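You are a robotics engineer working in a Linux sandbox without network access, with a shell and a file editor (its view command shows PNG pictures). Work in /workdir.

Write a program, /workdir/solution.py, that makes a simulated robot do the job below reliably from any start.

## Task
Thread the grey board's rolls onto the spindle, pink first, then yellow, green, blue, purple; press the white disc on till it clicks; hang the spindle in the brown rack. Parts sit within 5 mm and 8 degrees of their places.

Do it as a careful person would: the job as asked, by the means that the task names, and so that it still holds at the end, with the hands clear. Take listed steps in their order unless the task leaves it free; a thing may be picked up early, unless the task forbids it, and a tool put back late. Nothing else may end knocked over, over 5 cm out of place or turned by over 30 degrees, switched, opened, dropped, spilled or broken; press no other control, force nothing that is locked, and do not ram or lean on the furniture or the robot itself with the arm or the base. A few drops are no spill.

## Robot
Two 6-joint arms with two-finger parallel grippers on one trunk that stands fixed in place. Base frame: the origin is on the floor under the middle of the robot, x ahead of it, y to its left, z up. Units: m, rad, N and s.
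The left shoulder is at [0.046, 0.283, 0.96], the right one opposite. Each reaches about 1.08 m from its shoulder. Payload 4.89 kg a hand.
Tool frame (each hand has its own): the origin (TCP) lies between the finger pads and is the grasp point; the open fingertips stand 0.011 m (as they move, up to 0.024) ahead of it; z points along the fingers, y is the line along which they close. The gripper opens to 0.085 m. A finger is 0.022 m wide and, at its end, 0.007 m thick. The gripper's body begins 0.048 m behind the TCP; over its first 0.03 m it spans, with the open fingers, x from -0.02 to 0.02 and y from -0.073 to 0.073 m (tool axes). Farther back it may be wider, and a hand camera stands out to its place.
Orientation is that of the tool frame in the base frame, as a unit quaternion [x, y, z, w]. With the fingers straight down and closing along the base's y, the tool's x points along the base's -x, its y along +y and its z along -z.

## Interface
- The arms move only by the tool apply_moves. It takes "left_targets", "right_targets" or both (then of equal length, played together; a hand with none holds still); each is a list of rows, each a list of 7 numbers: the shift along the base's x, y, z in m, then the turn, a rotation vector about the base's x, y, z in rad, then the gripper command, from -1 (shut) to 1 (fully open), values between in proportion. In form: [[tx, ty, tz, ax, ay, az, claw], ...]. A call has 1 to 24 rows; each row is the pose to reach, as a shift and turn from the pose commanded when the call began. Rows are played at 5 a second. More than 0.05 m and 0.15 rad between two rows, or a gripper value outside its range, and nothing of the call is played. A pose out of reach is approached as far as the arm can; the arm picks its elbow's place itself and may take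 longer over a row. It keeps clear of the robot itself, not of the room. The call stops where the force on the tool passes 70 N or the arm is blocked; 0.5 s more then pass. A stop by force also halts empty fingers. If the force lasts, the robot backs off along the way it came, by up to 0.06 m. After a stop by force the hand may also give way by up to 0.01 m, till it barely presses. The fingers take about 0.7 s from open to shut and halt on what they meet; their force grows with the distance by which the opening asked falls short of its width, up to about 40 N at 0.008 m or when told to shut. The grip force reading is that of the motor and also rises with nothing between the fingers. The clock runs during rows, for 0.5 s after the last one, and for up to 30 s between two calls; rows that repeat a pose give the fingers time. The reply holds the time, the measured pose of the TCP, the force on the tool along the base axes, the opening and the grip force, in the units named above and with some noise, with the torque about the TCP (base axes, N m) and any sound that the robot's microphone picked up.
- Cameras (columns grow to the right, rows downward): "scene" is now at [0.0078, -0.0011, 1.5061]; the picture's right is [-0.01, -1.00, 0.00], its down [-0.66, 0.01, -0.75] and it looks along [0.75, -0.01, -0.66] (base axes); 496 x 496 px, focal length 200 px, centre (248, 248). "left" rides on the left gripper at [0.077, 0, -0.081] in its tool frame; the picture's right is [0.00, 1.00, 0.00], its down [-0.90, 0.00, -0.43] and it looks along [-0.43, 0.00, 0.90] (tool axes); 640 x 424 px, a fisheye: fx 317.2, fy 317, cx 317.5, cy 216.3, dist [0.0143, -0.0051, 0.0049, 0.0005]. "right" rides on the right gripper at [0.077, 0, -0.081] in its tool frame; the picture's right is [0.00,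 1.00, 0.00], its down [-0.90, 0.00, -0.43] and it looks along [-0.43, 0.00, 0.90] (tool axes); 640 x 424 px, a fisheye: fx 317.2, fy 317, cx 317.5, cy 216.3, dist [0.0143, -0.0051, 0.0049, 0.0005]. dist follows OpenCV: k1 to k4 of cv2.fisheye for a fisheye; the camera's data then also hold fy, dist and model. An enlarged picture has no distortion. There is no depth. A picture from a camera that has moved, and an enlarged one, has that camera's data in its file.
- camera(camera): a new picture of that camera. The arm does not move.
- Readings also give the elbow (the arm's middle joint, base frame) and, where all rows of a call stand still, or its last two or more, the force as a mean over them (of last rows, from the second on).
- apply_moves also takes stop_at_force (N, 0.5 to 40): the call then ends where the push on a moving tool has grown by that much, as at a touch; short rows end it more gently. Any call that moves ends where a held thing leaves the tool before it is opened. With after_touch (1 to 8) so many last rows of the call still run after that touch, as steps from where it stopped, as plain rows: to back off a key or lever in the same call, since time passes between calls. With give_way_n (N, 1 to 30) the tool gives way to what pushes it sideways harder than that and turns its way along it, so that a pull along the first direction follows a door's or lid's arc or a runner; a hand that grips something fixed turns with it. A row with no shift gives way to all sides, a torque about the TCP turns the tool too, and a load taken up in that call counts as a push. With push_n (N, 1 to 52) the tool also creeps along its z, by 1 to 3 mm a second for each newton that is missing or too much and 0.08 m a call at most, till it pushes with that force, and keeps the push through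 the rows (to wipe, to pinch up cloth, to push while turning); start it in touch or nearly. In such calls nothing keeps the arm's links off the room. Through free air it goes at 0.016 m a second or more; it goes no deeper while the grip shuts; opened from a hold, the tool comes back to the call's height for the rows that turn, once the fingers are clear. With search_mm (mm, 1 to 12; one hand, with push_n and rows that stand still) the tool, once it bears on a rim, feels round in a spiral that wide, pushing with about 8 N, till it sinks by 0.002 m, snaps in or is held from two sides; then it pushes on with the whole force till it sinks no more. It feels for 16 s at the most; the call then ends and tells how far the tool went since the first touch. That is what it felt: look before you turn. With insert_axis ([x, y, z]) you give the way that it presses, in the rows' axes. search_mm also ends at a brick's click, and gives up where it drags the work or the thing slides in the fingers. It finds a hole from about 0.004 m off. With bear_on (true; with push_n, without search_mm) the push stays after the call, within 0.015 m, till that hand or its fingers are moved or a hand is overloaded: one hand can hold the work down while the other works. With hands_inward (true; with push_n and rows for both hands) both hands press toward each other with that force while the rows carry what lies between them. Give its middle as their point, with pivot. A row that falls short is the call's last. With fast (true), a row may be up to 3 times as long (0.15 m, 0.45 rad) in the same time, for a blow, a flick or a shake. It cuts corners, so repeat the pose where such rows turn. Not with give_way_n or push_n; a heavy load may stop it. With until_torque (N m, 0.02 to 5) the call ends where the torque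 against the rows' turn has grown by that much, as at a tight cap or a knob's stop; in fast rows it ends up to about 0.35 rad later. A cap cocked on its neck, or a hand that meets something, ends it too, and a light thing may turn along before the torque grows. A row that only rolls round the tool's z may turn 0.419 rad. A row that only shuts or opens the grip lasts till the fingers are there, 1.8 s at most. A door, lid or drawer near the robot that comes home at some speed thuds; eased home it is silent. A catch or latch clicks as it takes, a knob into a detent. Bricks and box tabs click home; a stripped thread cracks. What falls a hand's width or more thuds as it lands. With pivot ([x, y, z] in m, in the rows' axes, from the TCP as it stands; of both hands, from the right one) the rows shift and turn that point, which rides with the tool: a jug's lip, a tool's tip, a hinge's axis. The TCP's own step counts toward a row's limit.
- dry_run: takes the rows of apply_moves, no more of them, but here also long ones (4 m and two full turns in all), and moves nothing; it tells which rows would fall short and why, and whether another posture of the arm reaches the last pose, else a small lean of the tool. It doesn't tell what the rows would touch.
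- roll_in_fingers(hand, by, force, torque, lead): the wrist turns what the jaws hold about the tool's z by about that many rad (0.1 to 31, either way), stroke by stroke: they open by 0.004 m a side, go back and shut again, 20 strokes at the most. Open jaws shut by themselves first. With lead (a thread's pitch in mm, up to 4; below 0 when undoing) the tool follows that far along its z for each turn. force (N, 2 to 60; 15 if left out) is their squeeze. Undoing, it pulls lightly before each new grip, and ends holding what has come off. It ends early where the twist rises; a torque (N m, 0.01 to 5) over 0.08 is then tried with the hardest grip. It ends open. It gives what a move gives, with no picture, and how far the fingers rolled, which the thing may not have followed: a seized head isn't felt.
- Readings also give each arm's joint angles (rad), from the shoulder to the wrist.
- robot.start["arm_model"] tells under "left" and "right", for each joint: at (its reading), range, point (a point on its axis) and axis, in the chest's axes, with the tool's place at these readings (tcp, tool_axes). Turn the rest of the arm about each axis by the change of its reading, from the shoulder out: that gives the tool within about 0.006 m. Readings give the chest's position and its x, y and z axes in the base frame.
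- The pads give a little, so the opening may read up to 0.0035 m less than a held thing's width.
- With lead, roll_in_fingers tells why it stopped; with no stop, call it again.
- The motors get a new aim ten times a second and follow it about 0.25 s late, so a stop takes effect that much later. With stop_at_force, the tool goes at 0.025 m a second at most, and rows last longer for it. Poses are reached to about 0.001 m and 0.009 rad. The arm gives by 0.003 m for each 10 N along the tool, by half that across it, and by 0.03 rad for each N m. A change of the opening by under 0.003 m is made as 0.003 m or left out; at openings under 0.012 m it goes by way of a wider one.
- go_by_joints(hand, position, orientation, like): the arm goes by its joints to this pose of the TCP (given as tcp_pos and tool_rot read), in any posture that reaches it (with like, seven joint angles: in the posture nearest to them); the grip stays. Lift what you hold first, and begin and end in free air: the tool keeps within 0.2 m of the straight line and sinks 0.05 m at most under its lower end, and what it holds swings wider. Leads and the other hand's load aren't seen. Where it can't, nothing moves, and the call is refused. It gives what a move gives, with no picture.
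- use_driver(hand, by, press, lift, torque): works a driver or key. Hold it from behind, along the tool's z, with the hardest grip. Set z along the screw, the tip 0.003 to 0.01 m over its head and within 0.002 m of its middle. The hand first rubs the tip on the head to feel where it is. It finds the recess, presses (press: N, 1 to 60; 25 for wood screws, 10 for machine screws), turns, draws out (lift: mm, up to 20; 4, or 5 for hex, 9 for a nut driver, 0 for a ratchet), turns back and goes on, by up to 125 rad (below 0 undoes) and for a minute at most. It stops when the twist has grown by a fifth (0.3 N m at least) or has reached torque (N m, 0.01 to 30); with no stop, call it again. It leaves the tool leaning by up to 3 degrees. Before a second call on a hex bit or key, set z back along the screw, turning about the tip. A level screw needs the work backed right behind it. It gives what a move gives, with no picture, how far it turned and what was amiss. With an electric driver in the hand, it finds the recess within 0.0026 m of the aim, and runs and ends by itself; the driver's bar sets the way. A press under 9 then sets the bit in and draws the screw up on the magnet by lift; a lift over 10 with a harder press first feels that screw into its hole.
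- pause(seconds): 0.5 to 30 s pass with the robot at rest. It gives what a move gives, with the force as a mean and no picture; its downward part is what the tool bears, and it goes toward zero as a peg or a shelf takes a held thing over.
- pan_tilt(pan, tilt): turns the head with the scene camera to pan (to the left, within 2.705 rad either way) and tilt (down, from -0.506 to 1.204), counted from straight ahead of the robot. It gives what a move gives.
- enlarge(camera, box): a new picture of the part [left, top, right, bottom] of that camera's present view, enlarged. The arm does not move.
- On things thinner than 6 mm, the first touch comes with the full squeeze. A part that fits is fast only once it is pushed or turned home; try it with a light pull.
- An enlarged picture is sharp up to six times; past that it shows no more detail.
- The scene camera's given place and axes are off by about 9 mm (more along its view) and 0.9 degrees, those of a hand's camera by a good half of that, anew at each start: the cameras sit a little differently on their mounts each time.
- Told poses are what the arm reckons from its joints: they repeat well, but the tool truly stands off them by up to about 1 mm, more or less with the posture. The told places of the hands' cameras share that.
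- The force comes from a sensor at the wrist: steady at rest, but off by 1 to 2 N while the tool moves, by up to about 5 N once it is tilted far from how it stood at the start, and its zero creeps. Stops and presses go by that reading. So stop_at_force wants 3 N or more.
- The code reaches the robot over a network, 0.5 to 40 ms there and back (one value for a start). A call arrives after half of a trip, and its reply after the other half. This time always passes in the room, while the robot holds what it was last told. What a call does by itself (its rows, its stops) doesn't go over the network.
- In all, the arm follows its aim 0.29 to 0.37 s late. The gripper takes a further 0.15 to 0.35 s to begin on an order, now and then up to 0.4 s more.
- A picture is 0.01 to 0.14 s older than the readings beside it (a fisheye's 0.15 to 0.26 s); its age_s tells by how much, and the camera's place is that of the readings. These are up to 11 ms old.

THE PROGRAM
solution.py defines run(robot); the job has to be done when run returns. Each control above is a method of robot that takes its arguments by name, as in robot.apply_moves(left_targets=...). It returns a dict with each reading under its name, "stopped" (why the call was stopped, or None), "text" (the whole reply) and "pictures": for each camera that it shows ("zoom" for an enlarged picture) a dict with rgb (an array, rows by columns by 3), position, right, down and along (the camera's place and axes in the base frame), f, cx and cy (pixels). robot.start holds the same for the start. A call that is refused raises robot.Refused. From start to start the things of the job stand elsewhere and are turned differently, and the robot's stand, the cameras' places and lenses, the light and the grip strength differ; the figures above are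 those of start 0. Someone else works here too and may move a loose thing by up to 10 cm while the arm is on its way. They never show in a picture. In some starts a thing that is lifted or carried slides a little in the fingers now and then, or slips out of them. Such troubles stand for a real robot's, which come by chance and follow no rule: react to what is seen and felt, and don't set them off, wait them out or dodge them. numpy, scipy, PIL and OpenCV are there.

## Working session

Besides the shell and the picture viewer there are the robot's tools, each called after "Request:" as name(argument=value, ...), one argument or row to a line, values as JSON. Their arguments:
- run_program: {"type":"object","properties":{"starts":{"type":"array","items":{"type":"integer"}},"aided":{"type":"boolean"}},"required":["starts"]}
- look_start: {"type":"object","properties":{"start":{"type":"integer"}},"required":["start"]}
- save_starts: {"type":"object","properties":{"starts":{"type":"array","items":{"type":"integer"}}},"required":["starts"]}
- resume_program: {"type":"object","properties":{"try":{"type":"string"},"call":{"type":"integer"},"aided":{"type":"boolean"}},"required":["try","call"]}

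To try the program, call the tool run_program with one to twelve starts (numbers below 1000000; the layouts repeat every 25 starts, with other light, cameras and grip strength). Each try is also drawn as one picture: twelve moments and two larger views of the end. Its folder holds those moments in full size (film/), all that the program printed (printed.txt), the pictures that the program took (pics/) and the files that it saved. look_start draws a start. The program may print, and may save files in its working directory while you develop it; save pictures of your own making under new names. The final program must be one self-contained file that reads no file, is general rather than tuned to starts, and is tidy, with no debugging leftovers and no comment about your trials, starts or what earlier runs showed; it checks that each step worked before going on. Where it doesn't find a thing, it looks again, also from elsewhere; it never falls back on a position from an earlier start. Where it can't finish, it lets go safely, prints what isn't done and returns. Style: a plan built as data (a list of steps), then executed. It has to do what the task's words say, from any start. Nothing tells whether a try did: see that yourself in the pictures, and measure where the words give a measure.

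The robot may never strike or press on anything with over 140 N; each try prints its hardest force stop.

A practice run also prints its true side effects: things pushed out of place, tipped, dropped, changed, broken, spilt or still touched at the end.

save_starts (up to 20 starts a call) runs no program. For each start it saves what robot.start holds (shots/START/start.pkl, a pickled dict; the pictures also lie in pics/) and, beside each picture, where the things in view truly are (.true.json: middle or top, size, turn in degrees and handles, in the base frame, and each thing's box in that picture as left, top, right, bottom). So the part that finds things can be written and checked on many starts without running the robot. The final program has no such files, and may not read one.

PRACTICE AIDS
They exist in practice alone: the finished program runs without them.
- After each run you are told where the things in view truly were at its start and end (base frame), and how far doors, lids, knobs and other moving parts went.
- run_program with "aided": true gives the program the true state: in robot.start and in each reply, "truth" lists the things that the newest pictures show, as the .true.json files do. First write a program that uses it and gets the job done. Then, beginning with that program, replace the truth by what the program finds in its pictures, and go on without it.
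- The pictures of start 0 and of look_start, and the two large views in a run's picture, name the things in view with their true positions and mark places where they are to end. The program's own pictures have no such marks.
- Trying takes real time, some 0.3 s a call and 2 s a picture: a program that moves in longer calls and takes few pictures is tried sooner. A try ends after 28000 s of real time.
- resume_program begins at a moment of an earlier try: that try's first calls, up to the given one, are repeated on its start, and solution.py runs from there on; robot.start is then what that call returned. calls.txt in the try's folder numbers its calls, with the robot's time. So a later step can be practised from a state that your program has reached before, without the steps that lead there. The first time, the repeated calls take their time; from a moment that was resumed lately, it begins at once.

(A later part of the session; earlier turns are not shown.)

View /tmp/a.png

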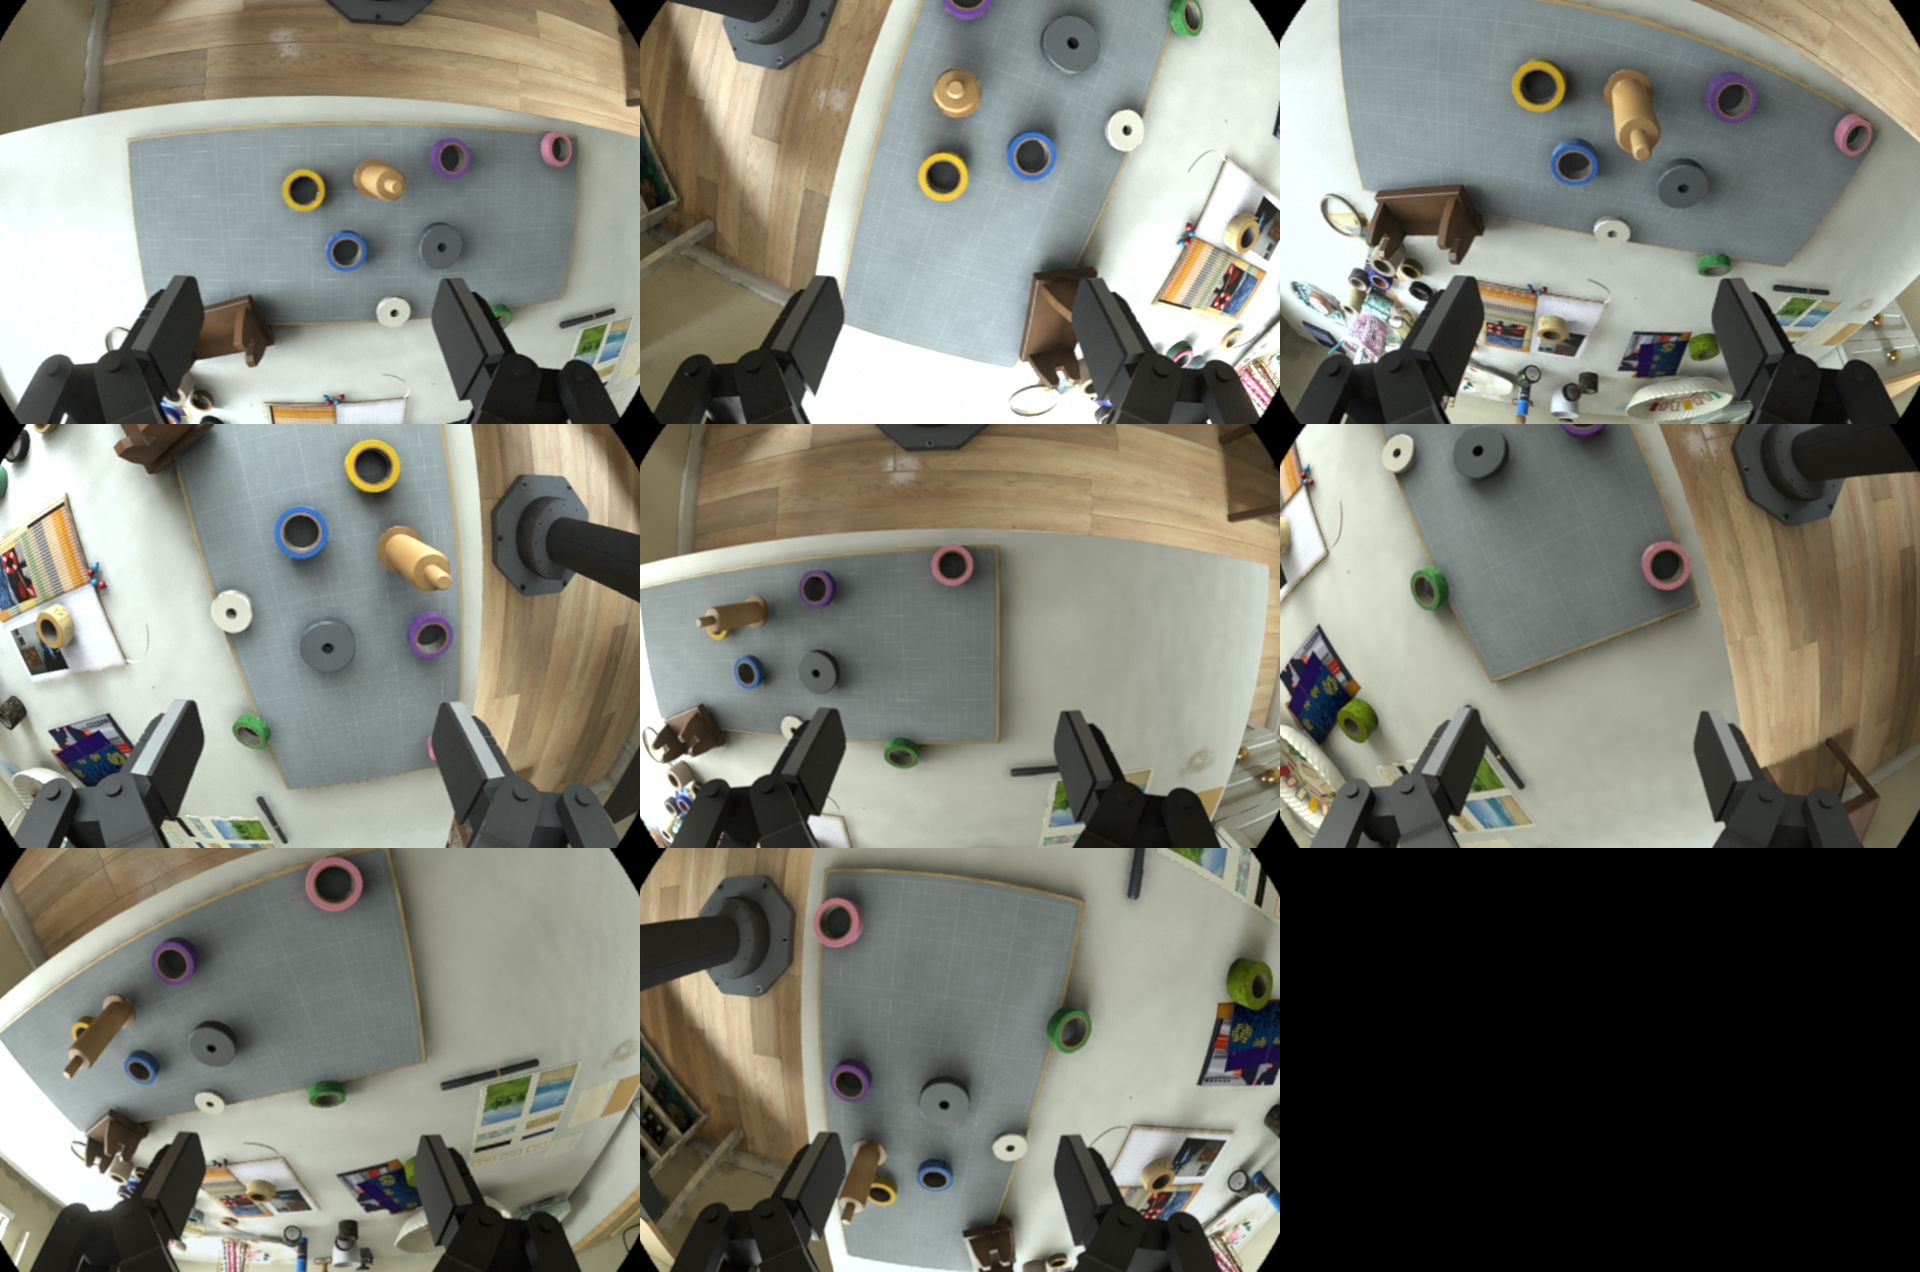

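Request:
run_program(
  starts=[13,14,15,16,17,18,19,20,21,22,23,24],
  aided=true,
)

```text
start 13: the program ran to its end; ended at 60 s after 37 calls; force stops 0; side effects: none; picture: runs/008_start13/film.png
truly, at the start (base frame, m): walnut tape rack middle [0.875, -0.129, 0.791], turned 161.0 degrees; wooden spindle middle [0.628, -0.224, 0.807], turned -155.0 degrees; pink washi roll middle [0.637, -0.003, 0.766], turned -169.0 degrees; yellow washi roll middle [0.712, -0.039, 0.766], turned 178.0 degrees; green washi roll middle [0.737, 0.233, 0.766], turned 57.0 degrees; blue washi roll middle [0.626, -0.097, 0.764], turned 3.0 degrees; purple washi roll middle [0.685, 0.139, 0.766], turned 147.0 degrees; end disc middle [0.868, 0.05, 0.763], turned -11.0 degrees; grey craft board middle [0.752, -0.025, 0.761], turned -90.0 degrees; black journal pen middle [0.897, 0.344, 0.755], turned -88.0 degrees; wide script tape roll middle [0.975, -0.301, 0.77], turned -121.0 degrees; double-sided tape roll middle [0.938, -0.388, 0.754], turned 177.0 degrees; pen cap middle [0.899, 0.29, 0.756], turned -88.0 degrees; small kraft tape roll middle [1.01, -0.274, 0.756], turned -168.0 degrees; meadow sticker photo middle [0.966, 0.373, 0.751], turned -90.0 degrees; beach sticker photo middle [0.966, 0.457, 0.751], turned -90.0 degrees
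truly, at the end (base frame, m): walnut tape rack middle [0.875, -0.129, 0.791], turned 161.0 degrees; wooden spindle middle [0.628, -0.224, 0.807], turned -155.0 degrees; pink washi roll middle [0.637, -0.003, 0.766], turned -169.0 degrees; yellow washi roll middle [0.712, -0.039, 0.766], turned 178.0 degrees; green washi roll middle [0.737, 0.233, 0.766], turned 57.0 degrees; blue washi roll middle [0.626, -0.097, 0.764], turned 3.0 degrees; purple washi roll middle [0.685, 0.139, 0.766], turned 147.0 degrees; end disc middle [0.868, 0.05, 0.763], turned -11.0 degrees
truly, parts that move: bead page marker turns from -100 (shut) to 100 (open) degrees: 0.4 at the start, 0.4 to 0.4 on the way, 0.4 at the end; bead page marker turns from -100 (shut) to 100 (open) degrees: 0.4 at the start, 0.4 to 0.4 on the way, 0.4 at the end; squared page turns from 0 (shut) to 180 (open) degrees: 180 at the start, 180 to 180 on the way, 180 at the end
left [ 0.1 -0.1 -0.4] [0. 0. 0.]
right [0.1 0.2 0.3] [ 2.2 -1.2  1.7]
right [-0.2 -0.6  0.4] [ 3.5 -1.8 -2.1]
right [0.2 0.2 0. ] [-4.   0.3 -1.3]
right [-0.3 -0.4  0.4] [0.2 2.8 1.7]
right [0.1 0.1 0.3] [-0.3  2.   0.6]
right [ 0.2  0.1 -0.7] [-0.3  2.   0.6]
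right [-0.8  0.1 -0.5] [-0.3  2.   0.6]
right [-0.3  0.5 -0.5] [-0.3  2.   0.6]
right [0.  0.3 0.3] [4. 2. 6.]
left [-0.4 -0.1 -0.4] [-2.2 -3.2 -1.7]
left [-0.1  0.3  0. ] [1.4 1.7 1.9]
left [-0.3 -0.1 -0.1] [-4.4 -0.6  2.3]
left [-0.5  0.2 -0.5] [-4.1 -1.8 -3.2]
left [-0.3 -0.3  0.2] [ 1.6 -2.3 -2.6]
left [-0.3  0.3  0.1] [ 3.6 -2.7 -2.6]
left [-0.2  0.1  0.1] [ 1.6 -2.3 -2.6]
left [ 0.2 -0.3 -0.3] [ 3.6 -2.7 -2.6]
left [-0.1  0.4 -0.8] [-2.   0.3 -2.6]
left [-0.2  0.  -0.4] [2. 0. 0.]

start 14: the program ran to its end; ended at 63 s after 37 calls; force stops 0; side effects: none; picture: runs/008_start14/film.png
truly, at the start (base frame, m): walnut tape rack middle [0.907, -0.282, 0.791], turned 62.0 degrees; wooden spindle middle [1.052, -0.167, 0.766], turned 89.0 degrees; pink washi roll middle [0.732, 0.066, 0.766], turned 73.0 degrees; yellow washi roll middle [0.95, -0.407, 0.766], turned 126.0 degrees; green washi roll middle [0.778, -0.15, 0.766], turned -27.0 degrees; blue washi roll middle [0.765, -0.473, 0.766], turned -120.0 degrees; purple washi roll middle [0.848, -0.03, 0.766], turned -9.0 degrees; end disc middle [0.732, -0.275, 0.763], turned -69.0 degrees; grey craft board middle [0.85, -0.199, 0.761], turned -89.0 degrees
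truly, at the end (base frame, m): walnut tape rack middle [0.907, -0.282, 0.791], turned 62.0 degrees; wooden spindle middle [1.052, -0.167, 0.766], turned 89.0 degrees; pink washi roll middle [0.732, 0.066, 0.766], turned 73.0 degrees; yellow washi roll middle [0.95, -0.407, 0.766], turned 126.0 degrees; green washi roll middle [0.778, -0.15, 0.766], turned -27.0 degrees; blue washi roll middle [0.765, -0.473, 0.766], turned -120.0 degrees; purple washi roll middle [0.848, -0.03, 0.766], turned -9.0 degrees; end disc middle [0.732, -0.275, 0.763], turned -69.0 degrees
truly, parts that move: bead page marker turns from -100 (shut) to 100 (open) degrees: 0.4 at the start, 0.4 to 0.4 on the way, 0.4 at the end; bead page marker turns from -100 (shut) to 100 (open) degrees: 0.4 at the start, 0.4 to 0.4 on the way, 0.4 at the end; squared page turns from 0 (shut) to 180 (open) degrees: 180 at the start, 180 to 180 on the way, 180 at the end; journal front cover turns from 0 (shut) to 180 (open) degrees: 180 at the start, 180 to 180 on the way, 180 at the end; page marker knot turns from -85 (shut) to 85 (open) degrees: -0 at the start, -0 to -0 on the way, -0 at the end; bead page marker turns from -100 (shut) to 100 (open) degrees: 0.4 at the start, 0.4 to 0.4 on the way, 0.4 at the end
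left [-0.1  0.2  0.4] [ 2. -2.  2.]
right [0.1 0.2 0. ] [-4.2 -1.2 -1.5]
right [0.2 0.2 0.3] [-4.2  1.2 -1.9]
right [ 0.2  0.1 -0.1] [-0.3  0.8  1.2]
right [-0.  -0.1 -0.3] [-1.8 -4.1  0.4]
right [ 0.4 -0.1  0.3] [0.  0.  2.6]
right [ 0.5 -0.   0.1] [-2.  -0.3  2.6]
right [0.  0.6 0.1] [-2.  -0.3  2.6]
right [ 0.3 -0.4  0.1] [ 0.4 -1.9 -2.1]
right [ 0.1  0.4 -0.1] [-1.6 -2.3 -3.3]
right [-0.3 -0.1 -0.1] [ 0.3 -2.  -3.3]
right [-0.1  0.3 -0.3] [-1.6 -2.3 -3.3]
right [-0.2  0.2  0.3] [-1.6 -2.3 -3.3]
right [-0.1  0.6 -0.3] [-4.  2. -2.]
left [-0.6 -0.1 -0.2] [-1.7 -1.2  2.2]
left [-0.1 -0.   0.8] [-0.3  0.5  0.4]
left [-0.1 -0.4 -0.1] [-3.6  1.3 -1.7]
left [-0.3  0.2 -0.3] [-2.8 -0.2  2.4]
left [-0.3 -0.2  0.3] [-5.9  1.  -0.6]
left [-0.3 -0.3  0.1] [0. 4. 2.]

start 15: the program ran to its end; ended at 60 s after 37 calls; force stops 0; side effects: none; picture: runs/008_start15/film.png
truly, at the start (base frame, m): walnut tape rack middle [0.869, -0.054, 0.791], turned -175.0 degrees; wooden spindle middle [0.851, 0.222, 0.816], turned -140.0 degrees; pink washi roll middle [0.912, 0.153, 0.766], turned 109.0 degrees; yellow washi roll middle [0.702, -0.313, 0.766], turned 175.0 degrees; green washi roll middle [0.907, 0.064, 0.766], turned -169.0 degrees; blue washi roll middle [0.817, -0.317, 0.766], turned -44.0 degrees; purple washi roll middle [0.778, 0.189, 0.766], turned -71.0 degrees; end disc middle [0.701, -0.04, 0.763], turned -126.0 degrees; grey craft board middle [0.799, -0.024, 0.761], turned -89.0 degrees
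truly, at the end (base frame, m): walnut tape rack middle [0.869, -0.054, 0.791], turned -175.0 degrees; wooden spindle middle [0.851, 0.222, 0.816], turned -140.0 degrees; pink washi roll middle [0.912, 0.153, 0.766], turned 109.0 degrees; yellow washi roll middle [0.702, -0.313, 0.766], turned 175.0 degrees; green washi roll middle [0.907, 0.064, 0.766], turned -169.0 degrees; blue washi roll middle [0.817, -0.317, 0.766], turned -44.0 degrees; purple washi roll middle [0.778, 0.189, 0.766], turned -71.0 degrees; end disc middle [0.701, -0.04, 0.763], turned -126.0 degrees
truly, parts that move: bead page marker turns from -100 (shut) to 100 (open) degrees: 0.4 at the start, 0.4 to 0.4 on the way, 0.4 at the end; bead page marker turns from -100 (shut) to 100 (open) degrees: 0.4 at the start, 0.4 to 0.4 on the way, 0.4 at the end; bead page marker turns from -100 (shut) to 100 (open) degrees: 0.4 at the start, 0.4 to 0.4 on the way, 0.4 at the end; checked page turns from 0 (shut) to 180 (open) degrees: -0 at the start, -0 to -0 on the way, -0 at the end; squared page turns from 0 (shut) to 180 (open) degrees: 180 at the start, 180 to 180 on the way, 180 at the end
left [-0.1  0.   0.2] [0. 0. 0.]
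right [ 0.2  0.1 -0.1] [ 2.2 -1.2  1.7]
right [-0.6  0.2  0.4] [ 3.1  1.  -0.4]
right [-0.1  0.4  0. ] [-3.1  0.4  6.8]
right [-0.1  0.4  0.1] [ 3.9 -4.6 -2.4]
right [ 0.2 -0.2  0.4] [-3.9 -0.7  2.6]
right [-0.1  0.4 -0.1] [-3.9 -0.7  2.6]
right [-0.6 -0.1 -0.3] [-3.6 -2.7  2.6]
right [-0.3  0.4  0. ] [-3.6 -2.7  2.6]
right [0.1 0.2 0.2] [0. 0. 0.]
left [-0.  -0.1  0. ] [ 0.5 -0.9  4. ]
left [-0.   0.1  0.1] [-2.  -0.8 -2.3]
left [ 0.1 -0.  -0.4] [ 1.  -3.3  5.1]
left [-0.6  0.3 -0. ] [-2.8 -0.2 -1.7]
left [-0.2 -0.2  0. ] [-2.3 -1.6 -0.6]
left [0.  0.6 0.1] [-2.3 -1.6 -0.6]
left [-0.2  0.1 -0.1] [-2.3 -1.6 -0.6]
left [-0.4  0.5 -0.1] [-2.3 -1.6 -0.6]
left [-0.5 -0.2 -0.1] [-2.3 -1.6 -0.6]
left [-0.3 -0.1 -0.6] [ 0. -4. -4.]

start 16: the program ran to its end; ended at 62 s after 37 calls; force stops 0; side effects: none; picture: runs/008_start16/film.png
truly, at the start (base frame, m): walnut tape rack middle [0.785, -0.17, 0.791], turned 90.0 degrees; wooden spindle middle [0.945, -0.1, 0.766], turned 90.0 degrees; pink washi roll middle [0.637, -0.181, 0.766], turned 148.0 degrees; yellow washi roll middle [0.82, -0.328, 0.766], turned -141.0 degrees; green washi roll middle [0.843, 0.108, 0.766], turned 17.0 degrees; blue washi roll middle [0.724, -0.372, 0.766], turned -179.0 degrees; purple washi roll middle [0.693, -0.103, 0.766], turned 139.0 degrees; end disc middle [0.714, 0.027, 0.763], turned -164.0 degrees; grey craft board middle [0.748, -0.127, 0.761], turned -90.0 degrees
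truly, at the end (base frame, m): walnut tape rack middle [0.785, -0.17, 0.791], turned 90.0 degrees; wooden spindle middle [0.945, -0.1, 0.766], turned 90.0 degrees; pink washi roll middle [0.637, -0.181, 0.766], turned 148.0 degrees; yellow washi roll middle [0.82, -0.328, 0.766], turned -141.0 degrees; green washi roll middle [0.843, 0.108, 0.766], turned 17.0 degrees; blue washi roll middle [0.724, -0.372, 0.766], turned -179.0 degrees; purple washi roll middle [0.693, -0.103, 0.766], turned 139.0 degrees; end disc middle [0.714, 0.027, 0.763], turned -164.0 degrees
truly, parts that move: bead page marker turns from -100 (shut) to 100 (open) degrees: 0.4 at the start, 0.4 to 0.4 on the way, 0.4 at the end; checked page turns from 0 (shut) to 180 (open) degrees: -0 at the start, -0 to -0 on the way, -0 at the end; bead page marker turns from -100 (shut) to 100 (open) degrees: 0.4 at the start, 0.4 to 0.4 on the way, 0.4 at the end; bead page marker turns from -100 (shut) to 100 (open) degrees: 0.4 at the start, 0.4 to 0.4 on the way, 0.4 at the end; squared page turns from 0 (shut) to 180 (open) degrees: 180 at the start, 180 to 180 on the way, 180 at the end; journal front cover turns from 0 (shut) to 180 (open) degrees: 180 at the start, 180 to 180 on the way, 180 at the end; page marker knot turns from -85 (shut) to 85 (open) degrees: -0 at the start, -0 to -0 on the way, -0 at the end
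left [ 0.3 -0.4 -0.1] [ 2.  0. -4.]
right [ 0.1 -0.1  0.3] [-2.2  1.1 -1.7]
right [ 0.1 -0.2  0.4] [ 4.7 -0.2 -0.5]
right [ 0.1  0.  -0.2] [1.4 3.  1.4]
right [ 0.2  0.1 -0.2] [0.2 2.8 0.4]
right [-0.2  0.3 -0.5] [-2.  -0.3  0.6]
right [ 0.7 -0.1 -0.2] [-2.2 -0.7 -0.2]
right [-0.3  0.4 -0.8] [-0.3  2.  -1.3]
right [ 0.4  0.1 -0.2] [-0.3  2.   0.6]
right [ 0.2 -0.  -0.9] [-0.3  2.  -1.3]
right [ 0.1 -0.  -0.2] [-0.3  2.  -1.3]
right [ 0.2 -0.2 -0.4] [-0.3  2.   0.6]
right [-0.2 -0.1  0.1] [-6.  0.  4.]
left [-0.2  0.  -0.4] [-3.7 -1.2  2.5]
left [-0.  -0.1  0.4] [-2.4 -3.4  2.2]
left [-0.4 -0.   0.4] [-3.3  3.3 -1.7]
left [-0.6  0.1 -0. ] [-1.3 -1.5  2.4]
left [ 0.5  0.1 -0.1] [-0.3 -2.  -0.6]
left [-0.2 -0.2 -0.1] [-0.3 -2.  -0.6]
left [-0.1 -0.5  0. ] [-4.  2.  0.]

start 17: the program ran to its end; ended at 61 s after 37 calls; force stops 0; side effects: none; picture: runs/008_start17/film.png
truly, at the start (base frame, m): walnut tape rack middle [0.742, -0.126, 0.791], turned 5.0 degrees; wooden spindle middle [0.676, 0.191, 0.816], turned 166.0 degrees; pink washi roll middle [0.702, 0.042, 0.766], turned -153.0 degrees; yellow washi roll middle [0.677, -0.25, 0.764], turned 51.0 degrees; green washi roll middle [0.858, 0.033, 0.766], turned -104.0 degrees; blue washi roll middle [0.76, -0.298, 0.766], turned -121.0 degrees; purple washi roll middle [0.77, 0.087, 0.766], turned -61.0 degrees; end disc middle [0.677, -0.033, 0.763], turned 52.0 degrees; grey craft board middle [0.796, -0.011, 0.761], turned -89.0 degrees; pen cap middle [0.949, 0.29, 0.756], turned -88.0 degrees; black journal pen middle [0.947, 0.344, 0.755], turned -88.0 degrees
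truly, at the end (base frame, m): walnut tape rack middle [0.742, -0.126, 0.791], turned 5.0 degrees; wooden spindle middle [0.676, 0.191, 0.816], turned 166.0 degrees; pink washi roll middle [0.702, 0.042, 0.766], turned -153.0 degrees; yellow washi roll middle [0.677, -0.25, 0.764], turned 51.0 degrees; green washi roll middle [0.858, 0.033, 0.766], turned -104.0 degrees; blue washi roll middle [0.76, -0.298, 0.766], turned -121.0 degrees; purple washi roll middle [0.77, 0.087, 0.766], turned -61.0 degrees; end disc middle [0.677, -0.033, 0.763], turned 52.0 degrees
truly, parts that move: bead page marker turns from -100 (shut) to 100 (open) degrees: 0.4 at the start, 0.4 to 0.4 on the way, 0.4 at the end; bead page marker turns from -100 (shut) to 100 (open) degrees: 0.4 at the start, 0.4 to 0.4 on the way, 0.4 at the end; bead page marker turns from -100 (shut) to 100 (open) degrees: 0.4 at the start, 0.4 to 0.4 on the way, 0.4 at the end; squared page turns from 0 (shut) to 180 (open) degrees: 180 at the start, 180 to 180 on the way, 180 at the end
left [-0.7  0.  -0.1] [0. 0. 0.]
right [-0.2 -0.2 -0.4] [-4.2 -3.2 -1.5]
right [-0.  -0.4  0. ] [-0.8 -1.3  2.4]
right [-0.2  0.1  0.1] [-4.3  0.3  0.6]
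right [ 0.2 -0.1  0.2] [ 2.6 -3.1  0.4]
right [-0.1  0.1  0.1] [-1.6 -2.3  0.6]
right [ 0.2 -0.1  0.2] [-1.6 -2.3  0.6]
right [ 0.3  0.2 -0.4] [-1.6 -2.3  0.6]
right [-0.4 -0.2  0.3] [-1.6 -2.3  0.6]
right [-0.4  0.1 -0.5] [ 2. -4.  2.]
left [-0.2  0.   0.2] [0. 3. 0.]
left [ 0.2 -0.2  0. ] [-2.  -0.8 -2.3]
left [0.4 0.2 0.4] [ 2.3  0.5 -0.9]
left [ 0.2  0.2 -0.2] [ 0.2 -2.8  2.4]
left [ 0.1 -0.6 -0.2] [ 3.9 -0.7 -0.6]
left [ 0.  -0.2  0. ] [ 3.9 -0.7 -0.6]
left [-0.1  0.  -0.4] [ 3.9 -0.7 -0.6]
left [ 0.1  0.  -0.5] [ 3.9 -0.7 -0.6]
left [ 0.3 -0.5  0.1] [ 3.9 -0.7 -0.6]
left [ 0.5  0.  -0.3] [ 2.  0. -4.]

start 18: the program ran to its end; ended at 62 s after 37 calls; force stops 0; side effects: none; picture: runs/008_start18/film.png
truly, at the start (base frame, m): walnut tape rack middle [0.803, -0.197, 0.791], turned 14.0 degrees; wooden spindle middle [0.635, 0.046, 0.816], turned -94.0 degrees; pink washi roll middle [0.848, 0.082, 0.766], turned -131.0 degrees; yellow washi roll middle [0.706, -0.364, 0.766], turned 99.0 degrees; green washi roll middle [0.861, -0.085, 0.766], turned 74.0 degrees; blue washi roll middle [0.879, -0.296, 0.763], turned 36.0 degrees; purple washi roll middle [0.681, -0.14, 0.766], turned 12.0 degrees; end disc middle [0.702, 0.03, 0.763], turned 132.0 degrees; grey craft board middle [0.75, -0.09, 0.761], turned -90.0 degrees
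truly, at the end (base frame, m): walnut tape rack middle [0.803, -0.197, 0.791], turned 14.0 degrees; wooden spindle middle [0.635, 0.046, 0.816], turned -94.0 degrees; pink washi roll middle [0.848, 0.082, 0.766], turned -131.0 degrees; yellow washi roll middle [0.706, -0.364, 0.766], turned 99.0 degrees; green washi roll middle [0.861, -0.085, 0.766], turned 74.0 degrees; blue washi roll middle [0.879, -0.296, 0.763], turned 36.0 degrees; purple washi roll middle [0.681, -0.14, 0.766], turned 12.0 degrees; end disc middle [0.702, 0.03, 0.763], turned 132.0 degrees
truly, parts that move: bead page marker turns from -100 (shut) to 100 (open) degrees: 0.4 at the start, 0.4 to 0.4 on the way, 0.4 at the end; bead page marker turns from -100 (shut) to 100 (open) degrees: 0.4 at the start, 0.4 to 0.4 on the way, 0.4 at the end; bead page marker turns from -100 (shut) to 100 (open) degrees: 0.4 at the start, 0.4 to 0.4 on the way, 0.4 at the end; squared page turns from 0 (shut) to 180 (open) degrees: 180 at the start, 180 to 180 on the way, 180 at the end; journal front cover turns from 0 (shut) to 180 (open) degrees: 180 at the start, 180 to 180 on the way, 180 at the end
left [-0.4  0.4 -0.4] [0. 0. 0.]
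right [0.5 0.5 0. ] [-4.2 -0.9 -1.5]
right [0.6 0.5 0.3] [-4.1  1.1 -0.3]
right [0.  0.6 0.1] [ 0.2  0.9 -2.8]
right [ 0.5  0.6 -0.1] [0.  0.  0.4]
right [ 0.2  0.8 -0.2] [-2.7  3.6 -1.3]
right [ 0.   0.1 -0.1] [-2.  -0.3  0.6]
right [ 0.6  0.7 -0.3] [-2.  -0.3  0.6]
right [0.3 0.7 0.2] [-2.  -0.3  0.6]
right [ 0.   0.6 -0.3] [-2.  -0.3  0.6]
right [0.3 0.3 0.2] [-4.  2.  2.]
left [ 0.1 -0.6  0.1] [ 2.   1.1 -0.3]
left [ 0.1 -0.4  0.3] [-2.6  3.9  3. ]
left [-0.3  0.1 -0.1] [ 0.6  0.8 -3.1]
left [-0.3  0.2  0.1] [ 0.   0.  -0.4]
left [-0.2 -0.3  0.2] [ 0.   0.  -4.9]
left [-0.1  0.1 -0.1] [ 0.   0.  -4.9]
left [-0.1 -0.3 -0.3] [ 0.   0.  -4.9]
left [-0.5 -0.4 -0.4] [ 0.3  2.  -4.9]
left [-0.5  0.   0.1] [ 0. -2.  0.]

start 19: the program ran to its end; ended at 62 s after 37 calls; force stops 0; side effects: none; picture: runs/008_start19/film.png
truly, at the start (base frame, m): walnut tape rack middle [0.74, -0.2, 0.791], turned -121.0 degrees; wooden spindle middle [0.724, -0.02, 0.816], turned -143.0 degrees; pink washi roll middle [0.906, -0.058, 0.766], turned -152.0 degrees; yellow washi roll middle [0.806, -0.073, 0.766], turned 8.0 degrees; green washi roll middle [0.873, 0.02, 0.766], turned -48.0 degrees; blue washi roll middle [0.704, -0.317, 0.766], turned -81.0 degrees; purple washi roll middle [0.903, 0.147, 0.766], turned -88.0 degrees; end disc middle [0.706, -0.399, 0.761], turned 47.0 degrees; grey craft board middle [0.8, -0.103, 0.761], turned -91.0 degrees
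truly, at the end (base frame, m): walnut tape rack middle [0.74, -0.2, 0.791], turned -121.0 degrees; wooden spindle middle [0.724, -0.02, 0.816], turned -143.0 degrees; pink washi roll middle [0.906, -0.058, 0.766], turned -152.0 degrees; yellow washi roll middle [0.806, -0.073, 0.766], turned 8.0 degrees; green washi roll middle [0.873, 0.02, 0.766], turned -48.0 degrees; blue washi roll middle [0.704, -0.317, 0.766], turned -81.0 degrees; purple washi roll middle [0.903, 0.147, 0.766], turned -88.0 degrees; end disc middle [0.706, -0.399, 0.761], turned 47.0 degrees
truly, parts that move: bead page marker turns from -100 (shut) to 100 (open) degrees: 0.4 at the start, 0.4 to 0.4 on the way, 0.4 at the end; bead page marker turns from -100 (shut) to 100 (open) degrees: 0.4 at the start, 0.4 to 0.4 on the way, 0.4 at the end; squared page turns from 0 (shut) to 180 (open) degrees: 180 at the start, 180 to 180 on the way, 180 at the end
left [ 0.  -0.3  0. ] [0. 0. 0.]
right [-0.5  0.1 -0.2] [-2.5 -3.2 -3.7]
right [-0.1  0.   0.5] [-3.6 -1.6 -0.4]
right [ 0.2  0.1 -0.2] [-2.   0.6 -1.1]
right [-0.3  0.2 -0. ] [ 1.  -4.3  0.4]
right [-0.2  0.7  0.1] [-4.3  1.3  2.6]
right [-0.4  0.5 -0.1] [-4.3  1.3  2.6]
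right [-0.1  0.4 -0.1] [-2.  -0.3  0.6]
right [-0.3  0.2 -0.3] [0.  0.  0.6]
right [ 0.   0.3 -0.2] [0.  0.  0.6]
right [0.1 0.9 0.1] [2. 2. 4.]
left [-0.1 -0.1 -0.2] [ 0.3 -1.2  2. ]
left [0.3 0.2 0.3] [ 0.8 -1.1  0.4]
left [ 0.3 -0.   0.1] [ 0.1 -1.2 -1.1]
left [ 0.1  0.1 -0. ] [ 0.   0.  -0.4]
left [-0.2 -0.4 -0.1] [ 2.7  3.6 -2.6]
left [-0.6 -0.2 -0.3] [ 2.7  3.6 -0.6]
left [-0.3 -0.1 -0.4] [ 2.7  3.6 -2.6]
left [-0.2 -0.3  0.4] [ 2.7  3.6 -2.6]
left [-0.2 -0.3  0.1] [-4.  4.  2.]

start 20: the program ran to its end; ended at 63 s after 37 calls; force stops 0; side effects: none; picture: runs/008_start20/film.png
truly, at the start (base frame, m): walnut tape rack middle [0.859, -0.161, 0.791], turned 122.0 degrees; wooden spindle middle [0.955, -0.06, 0.766], turned -112.0 degrees; pink washi roll middle [0.622, -0.093, 0.764], turned -81.0 degrees; yellow washi roll middle [0.749, -0.254, 0.766], turned -90.0 degrees; green washi roll middle [0.622, 0.072, 0.764], turned 102.0 degrees; blue washi roll middle [0.657, -0.296, 0.766], turned 55.0 degrees; purple washi roll middle [0.783, 0.178, 0.766], turned 105.0 degrees; end disc middle [0.724, -0.162, 0.763], turned -136.0 degrees; grey craft board middle [0.749, -0.102, 0.761], turned -90.0 degrees; double-sided tape roll middle [0.938, -0.438, 0.754], turned 177.0 degrees; wide script tape roll middle [0.975, -0.351, 0.77], turned -121.0 degrees; pen cap middle [0.899, 0.24, 0.756], turned -88.0 degrees
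truly, at the end (base frame, m): walnut tape rack middle [0.859, -0.161, 0.791], turned 122.0 degrees; wooden spindle middle [0.955, -0.06, 0.766], turned -112.0 degrees; pink washi roll middle [0.622, -0.093, 0.764], turned -81.0 degrees; yellow washi roll middle [0.749, -0.254, 0.766], turned -90.0 degrees; green washi roll middle [0.622, 0.072, 0.764], turned 102.0 degrees; blue washi roll middle [0.657, -0.296, 0.766], turned 55.0 degrees; purple washi roll middle [0.783, 0.178, 0.766], turned 105.0 degrees; end disc middle [0.724, -0.162, 0.763], turned -136.0 degrees
truly, parts that move: bead page marker turns from -100 (shut) to 100 (open) degrees: 0.4 at the start, 0.4 to 0.4 on the way, 0.4 at the end; bead page marker turns from -100 (shut) to 100 (open) degrees: 0.4 at the start, 0.4 to 0.4 on the way, 0.4 at the end; checked page turns from 0 (shut) to 180 (open) degrees: -0 at the start, -0 to -0 on the way, -0 at the end; squared page turns from 0 (shut) to 180 (open) degrees: 180 at the start, 180 to 180 on the way, 180 at the end; journal front cover turns from 0 (shut) to 180 (open) degrees: 180 at the start, 180 to 180 on the way, 180 at the end; page marker knot turns from -85 (shut) to 85 (open) degrees: -0 at the start, -0 to -0 on the way, -0 at the end
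left [-0.5  0.   0.3] [0. 0. 0.]
right [-0.8  0.   0. ] [ 1.7 -1.2 -2.2]
right [ 0.3 -0.2  0.1] [-2.  -2.8 -0.5]
right [-0.3 -0.4  0.6] [ 1.9  1.1 -0.6]
right [-0.2  0.2  0.1] [-1.5 -1.3  3.2]
right [ 0.2 -0.   0.1] [-5.2  2.8  3.7]
right [0.  0.6 0.5] [-0.3  2.   2.6]
right [-0.4 -0.3  0.4] [-0.3  2.   2.6]
right [ 0.  -0.6  0.1] [-0.3  2.   2.6]
right [-0.1 -0.1 -0.1] [-0.3  2.   2.6]
right [-0.4  0.1  0.3] [-0.3  2.   2.6]
right [-0.4  0.2 -0.3] [2. 2. 4.]
left [-0.3 -0.3  0.1] [-1.7 -0.9  2.2]
left [-0.2  0.3  0. ] [ 3.6 -1.8 -2.4]
left [ 0.5  0.2 -0.1] [ 0.3  0.8 -1.2]
left [-0.4 -0.  -0. ] [ 1.3  1.5 -1.7]
left [ 0.1 -0.1  0.1] [ 0.3  2.  -2.6]
left [-0.4 -0.6 -0.3] [ 0.3  2.  -2.6]
left [ 0.2  0.3 -0.3] [ 0.3  2.  -2.6]
left [-0.3 -0.5  0.1] [-2.  0. -4.]

start 21: the program ran to its end; ended at 59 s after 37 calls; force stops 0; side effects: none; picture: runs/008_start21/film.png
truly, at the start (base frame, m): walnut tape rack middle [0.834, 0.142, 0.791], turned -23.0 degrees; wooden spindle middle [0.767, -0.195, 0.816], turned 139.0 degrees; pink washi roll middle [0.681, 0.086, 0.766], turned 48.0 degrees; yellow washi roll middle [0.754, -0.311, 0.766], turned 29.0 degrees; green washi roll middle [0.714, -0.015, 0.766], turned 132.0 degrees; blue washi roll middle [0.721, -0.122, 0.766], turned -80.0 degrees; purple washi roll middle [0.653, 0.199, 0.764], turned 81.0 degrees; end disc middle [0.671, -0.323, 0.763], turned -8.0 degrees; black journal pen middle [0.897, 0.294, 0.755], turned -88.0 degrees; grey craft board middle [0.767, -0.088, 0.761], turned -91.0 degrees; pen cap middle [0.899, 0.24, 0.756], turned -88.0 degrees; beach sticker photo middle [0.966, 0.407, 0.751], turned -90.0 degrees; meadow sticker photo middle [0.966, 0.323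, 0.751], turned -90.0 degrees
truly, at the end (base frame, m): walnut tape rack middle [0.834, 0.142, 0.791], turned -23.0 degrees; wooden spindle middle [0.767, -0.195, 0.816], turned 139.0 degrees; pink washi roll middle [0.681, 0.086, 0.766], turned 48.0 degrees; yellow washi roll middle [0.754, -0.311, 0.766], turned 29.0 degrees; green washi roll middle [0.714, -0.015, 0.766], turned 132.0 degrees; blue washi roll middle [0.721, -0.122, 0.766], turned -80.0 degrees; purple washi roll middle [0.653, 0.199, 0.764], turned 81.0 degrees; end disc middle [0.671, -0.323, 0.763], turned -8.0 degrees
truly, parts that move: bead page marker turns from -100 (shut) to 100 (open) degrees: 0.4 at the start, 0.4 to 0.4 on the way, 0.4 at the end; bead page marker turns from -100 (shut) to 100 (open) degrees: 0.4 at the start, 0.4 to 0.4 on the way, 0.4 at the end
left [-0.4 -0.3 -0.2] [-2.  2.  0.]
right [-0.  -0.2  0. ] [-2.  -3.2  0.3]
right [ 0.1  0.6 -0.1] [-2.5 -0.  -0.3]
right [-0.1 -0.3  0.1] [-0.3  0.8  1.2]
right [-0.6  0.  -0. ] [ 2.6 -3.1  1.7]
right [-0.4 -0.   0.2] [ 0.3 -2.   2.6]
right [-0.4 -0.   0.1] [ 0.3 -2.   2.6]
right [-0.3  0.2 -0.1] [ 0.3 -2.   2.6]
right [-0.5  0.1  0.1] [ 0.3 -2.   2.6]
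right [ 0.3  0.4 -0.6] [-4.  2.  2.]
left [-0.4 -0.3  0.5] [2.2 1.1 1.7]
left [-0.2 -0.3  0.3] [ 6.4 -2.3 -2.4]
left [ 0.2  0.4 -0.1] [-0.4 -1.1  2.8]
left [-0.1  0.1 -0.1] [-1.3 -1.5 -1.7]
left [-0.3  0.1 -0.2] [ 1.6 -2.3 -2.6]
left [-0.8  0.  -0.3] [ 1.6 -2.3 -2.6]
left [ 0.   0.2 -0.1] [ 1.3 -4.3 -2.6]
left [-0.3  0.5 -0.3] [ 1.3 -4.3 -2.6]
left [-0.2  0.1 -0.1] [ 1.3 -4.3 -2.6]
left [-0.4 -0.1  0.4] [ 2. -2.  0.]

start 22: the program ran to its end; ended at 60 s after 37 calls; force stops 0; side effects: none; picture: runs/008_start22/film.png
truly, at the start (base frame, m): walnut tape rack middle [0.897, -0.136, 0.791], turned 37.0 degrees; wooden spindle middle [0.869, 0.084, 0.816], turned -24.0 degrees; pink washi roll middle [0.75, 0.001, 0.766], turned 71.0 degrees; yellow washi roll middle [0.922, -0.256, 0.766], turned 135.0 degrees; green washi roll middle [0.708, 0.104, 0.766], turned -68.0 degrees; blue washi roll middle [0.779, -0.233, 0.766], turned 102.0 degrees; purple washi roll middle [0.906, -0.003, 0.766], turned -59.0 degrees; end disc middle [0.715, -0.211, 0.763], turned -79.0 degrees
truly, at the end (base frame, m): walnut tape rack middle [0.897, -0.136, 0.791], turned 37.0 degrees; wooden spindle middle [0.869, 0.084, 0.816], turned -24.0 degrees; pink washi roll middle [0.75, 0.001, 0.766], turned 71.0 degrees; yellow washi roll middle [0.922, -0.256, 0.766], turned 135.0 degrees; green washi roll middle [0.708, 0.104, 0.766], turned -68.0 degrees; blue washi roll middle [0.779, -0.233, 0.766], turned 102.0 degrees; purple washi roll middle [0.906, -0.003, 0.766], turned -59.0 degrees; end disc middle [0.715, -0.211, 0.763], turned -79.0 degrees
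truly, parts that move: bead page marker turns from -100 (shut) to 100 (open) degrees: 0.4 at the start, 0.4 to 0.4 on the way, 0.4 at the end; bead page marker turns from -100 (shut) to 100 (open) degrees: 0.4 at the start, 0.4 to 0.4 on the way, 0.4 at the end; bead page marker turns from -100 (shut) to 100 (open) degrees: 0.4 at the start, 0.4 to 0.4 on the way, 0.4 at the end; squared page turns from 0 (shut) to 180 (open) degrees: 180 at the start, 180 to 180 on the way, 180 at the end
left [-0.6 -0.2  0.4] [2. 0. 0.]
right [-0.3  0.6 -0.3] [-0.5  1.1 -4. ]
right [0.1 0.4 0.1] [-0.2  3.1  2.5]
right [-0.3  0.  -0.1] [-2.   0.6 -1.1]
right [0.1 0.6 0.1] [-4.3 -1.   0.4]
right [0.2 0.5 0.1] [-2.7  3.6  2.6]
right [0.1 0.6 0.3] [-2.7  3.6  2.6]
right [-0.6 -0.  -0.3] [-2.7  3.6  2.6]
right [ 0.2  0.2 -0.6] [-2.7  3.6  2.6]
right [-0.4  0.5 -0.1] [ 2.  2. -2.]
left [-0.  -0.2 -0.3] [-2.2  1.1 -1.7]
left [ 0.1 -0.3  0.3] [ 0.2  3.1 -2.5]
left [ 0.  -0.2  0. ] [-1.9 -0.9 -1.4]
left [-0.   0.4  0.3] [-0.2  2.8 -0.4]
left [0.3 0.5 0.2] [-2.1 -2.  -0.2]
left [-0.7 -0.1 -0.5] [ 0.   0.  -0.6]
left [-0.3  0.2 -0.4] [ 0.3  2.  -0.6]
left [-0.3  0.   0.4] [ 0.3  2.  -0.6]
left [-0.4 -0.2  0.3] [ 0.   0.  -0.6]
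left [-0.3  0.1  0.2] [ 2.  0. -2.]

start 23: the program ran to its end; ended at 61 s after 37 calls; force stops 0; side effects: none; picture: runs/008_start23/film.png
truly, at the start (base frame, m): walnut tape rack middle [0.878, -0.164, 0.791], turned -84.0 degrees; wooden spindle middle [0.78, -0.015, 0.816], turned 162.0 degrees; pink washi roll middle [0.726, -0.087, 0.766], turned 17.0 degrees; yellow washi roll middle [0.927, 0.0, 0.765], turned 61.0 degrees; green washi roll middle [0.723, 0.132, 0.766], turned 129.0 degrees; blue washi roll middle [0.751, -0.225, 0.766], turned -109.0 degrees; purple washi roll middle [0.711, 0.054, 0.766], turned 12.0 degrees; end disc middle [0.9, -0.277, 0.763], turned 13.0 degrees; grey craft board middle [0.804, -0.052, 0.761], turned -90.0 degrees; pen cap middle [0.949, 0.29, 0.756], turned -88.0 degrees
truly, at the end (base frame, m): walnut tape rack middle [0.878, -0.164, 0.791], turned -84.0 degrees; wooden spindle middle [0.78, -0.015, 0.816], turned 162.0 degrees; pink washi roll middle [0.726, -0.087, 0.766], turned 17.0 degrees; yellow washi roll middle [0.927, 0.0, 0.765], turned 61.0 degrees; green washi roll middle [0.723, 0.132, 0.766], turned 129.0 degrees; blue washi roll middle [0.751, -0.225, 0.766], turned -109.0 degrees; purple washi roll middle [0.711, 0.054, 0.766], turned 12.0 degrees; end disc middle [0.9, -0.277, 0.763], turned 13.0 degrees
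truly, parts that move: bead page marker turns from -100 (shut) to 100 (open) degrees: 0.4 at the start, 0.4 to 0.4 on the way, 0.4 at the end; bead page marker turns from -100 (shut) to 100 (open) degrees: 0.4 at the start, 0.4 to 0.4 on the way, 0.4 at the end; bead page marker turns from -100 (shut) to 100 (open) degrees: 0.4 at the start, 0.4 to 0.4 on the way, 0.4 at the end; squared page turns from 0 (shut) to 180 (open) degrees: 180 at the start, 180 to 180 on the way, 180 at the end
left [-0.1  0.  -0.3] [0. 0. 0.]
right [-0.4 -0.6 -0.2] [ 0.3 -1.2  2. ]
right [ 0.7  0.3 -0.5] [ 0.8 -2.3 -0.5]
right [ 0.2 -0.3 -0.4] [ 0.2  0.9 -2.8]
right [-0.2  0.1 -0.4] [-2.6  3.1  0.4]
right [ 0.4  0.2 -0.1] [-3.6 -2.7 -1.3]
right [-0.2 -0.2 -0.7] [-0.3  2.  -1.3]
right [-0.1  0.2 -0.3] [-0.3  2.  -1.3]
right [-0.3 -0.2 -0.9] [-0.3  2.  -1.3]
right [ 0.3  0.2 -0.5] [ 0.  4. -2.]
left [0.4 0.1 0.2] [2.2 3.  1.7]
left [-0.1  0.4  0.1] [-4.3  2.4 -4.1]
left [ 0.4  0.2 -0.3] [2.  2.6 3. ]
left [-0.3  0.1 -0.2] [ 1.   4.3 -0.4]
left [0.2 0.4 0. ] [-2.   0.3  1.3]
left [ 0.3  0.  -0.2] [2.7 3.2 2.1]
left [-0.2 -0.1 -0.4] [-2.7 -3.6  1.3]
left [-0.4  0.  -0.2] [-2.7 -3.6  1.3]
left [-0.3  0.4  0. ] [-2.7 -3.6  1.3]
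left [-0.7 -0.2 -0.2] [ 0.  0. -4.]

start 24: the program ran to its end; ended at 61 s after 37 calls; force stops 0; side effects: none; picture: runs/008_start24/film.png
truly, at the start (base frame, m): walnut tape rack middle [0.814, -0.193, 0.791], turned -109.0 degrees; wooden spindle middle [0.628, 0.191, 0.807], turned -85.0 degrees; pink washi roll middle [0.768, 0.141, 0.766], turned -131.0 degrees; yellow washi roll middle [0.869, -0.338, 0.763], turned 102.0 degrees; green washi roll middle [0.869, -0.03, 0.765], turned -4.0 degrees; blue washi roll middle [0.654, -0.056, 0.766], turned 30.0 degrees; purple washi roll middle [0.698, 0.072, 0.766], turned 68.0 degrees; end disc middle [0.703, -0.294, 0.763], turned -174.0 degrees; grey craft board middle [0.747, -0.05, 0.761], turned -91.0 degrees
truly, at the end (base frame, m): walnut tape rack middle [0.814, -0.193, 0.791], turned -109.0 degrees; wooden spindle middle [0.628, 0.191, 0.807], turned -85.0 degrees; pink washi roll middle [0.768, 0.141, 0.766], turned -131.0 degrees; yellow washi roll middle [0.869, -0.338, 0.763], turned 102.0 degrees; green washi roll middle [0.869, -0.03, 0.765], turned -4.0 degrees; blue washi roll middle [0.654, -0.056, 0.766], turned 30.0 degrees; purple washi roll middle [0.698, 0.072, 0.766], turned 68.0 degrees; end disc middle [0.703, -0.294, 0.763], turned -174.0 degrees
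truly, parts that move: bead page marker turns from -100 (shut) to 100 (open) degrees: 0.4 at the start, 0.4 to 0.4 on the way, 0.4 at the end; bead page marker turns from -100 (shut) to 100 (open) degrees: 0.4 at the start, 0.4 to 0.4 on the way, 0.4 at the end; squared page turns from 0 (shut) to 180 (open) degrees: 180 at the start, 180 to 180 on the way, 180 at the end; journal front cover turns from 0 (shut) to 180 (open) degrees: 180 at the start, 180 to 180 on the way, 180 at the end; bead page marker turns from -100 (shut) to 100 (open) degrees: 0.4 at the start, 0.4 to 0.4 on the way, 0.4 at the end
left [ 0.2 -0.2  0.1] [0. 0. 0.]
right [-0.1  0.1 -0.3] [ 0.  -0.9  0. ]
right [-0.   0.3  0.1] [-3.   2.8 -1.9]
right [ 0.2  0.1 -0.1] [ 4.4  1.4 -4.2]
right [-0.4  0.2 -0. ] [-1.3  1.5  0.4]
right [-0.1  0.1 -0.1] [3.6 2.7 0.6]
right [-0.2  0.1 -0.6] [-2.3  1.6  0.6]
right [ 0.   0.1 -0.2] [-2.3  1.6  0.6]
right [-0.1  0.2 -0.4] [-2.3  1.6  0.6]
right [-0.2  0.3 -0.2] [-2.3  1.6  0.6]
right [-0.1  0.4 -0.8] [-2.  0.  0.]
left [-0.   0.   0.5] [ 1.7 -0.9 -2.2]
left [-0.  -0.   0.2] [-2.6  3.8  0.3]
left [-0.5  0.2  0.2] [-1.9  3.1  2.5]
left [-0.  -0.1 -0.3] [1.3 1.5 2.4]
left [ 0.2  0.  -0.5] [-2.   0.3 -2.6]
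left [-0.2  0.5 -0.3] [-2.   0.3 -2.6]
left [ 0.2 -0.2 -0.2] [-2.   0.3 -2.6]
left [-0.3 -0.3 -0.1] [-2.   0.3 -2.6]
left [0.1 0.  0. ] [ 0.  0. -4.]
```

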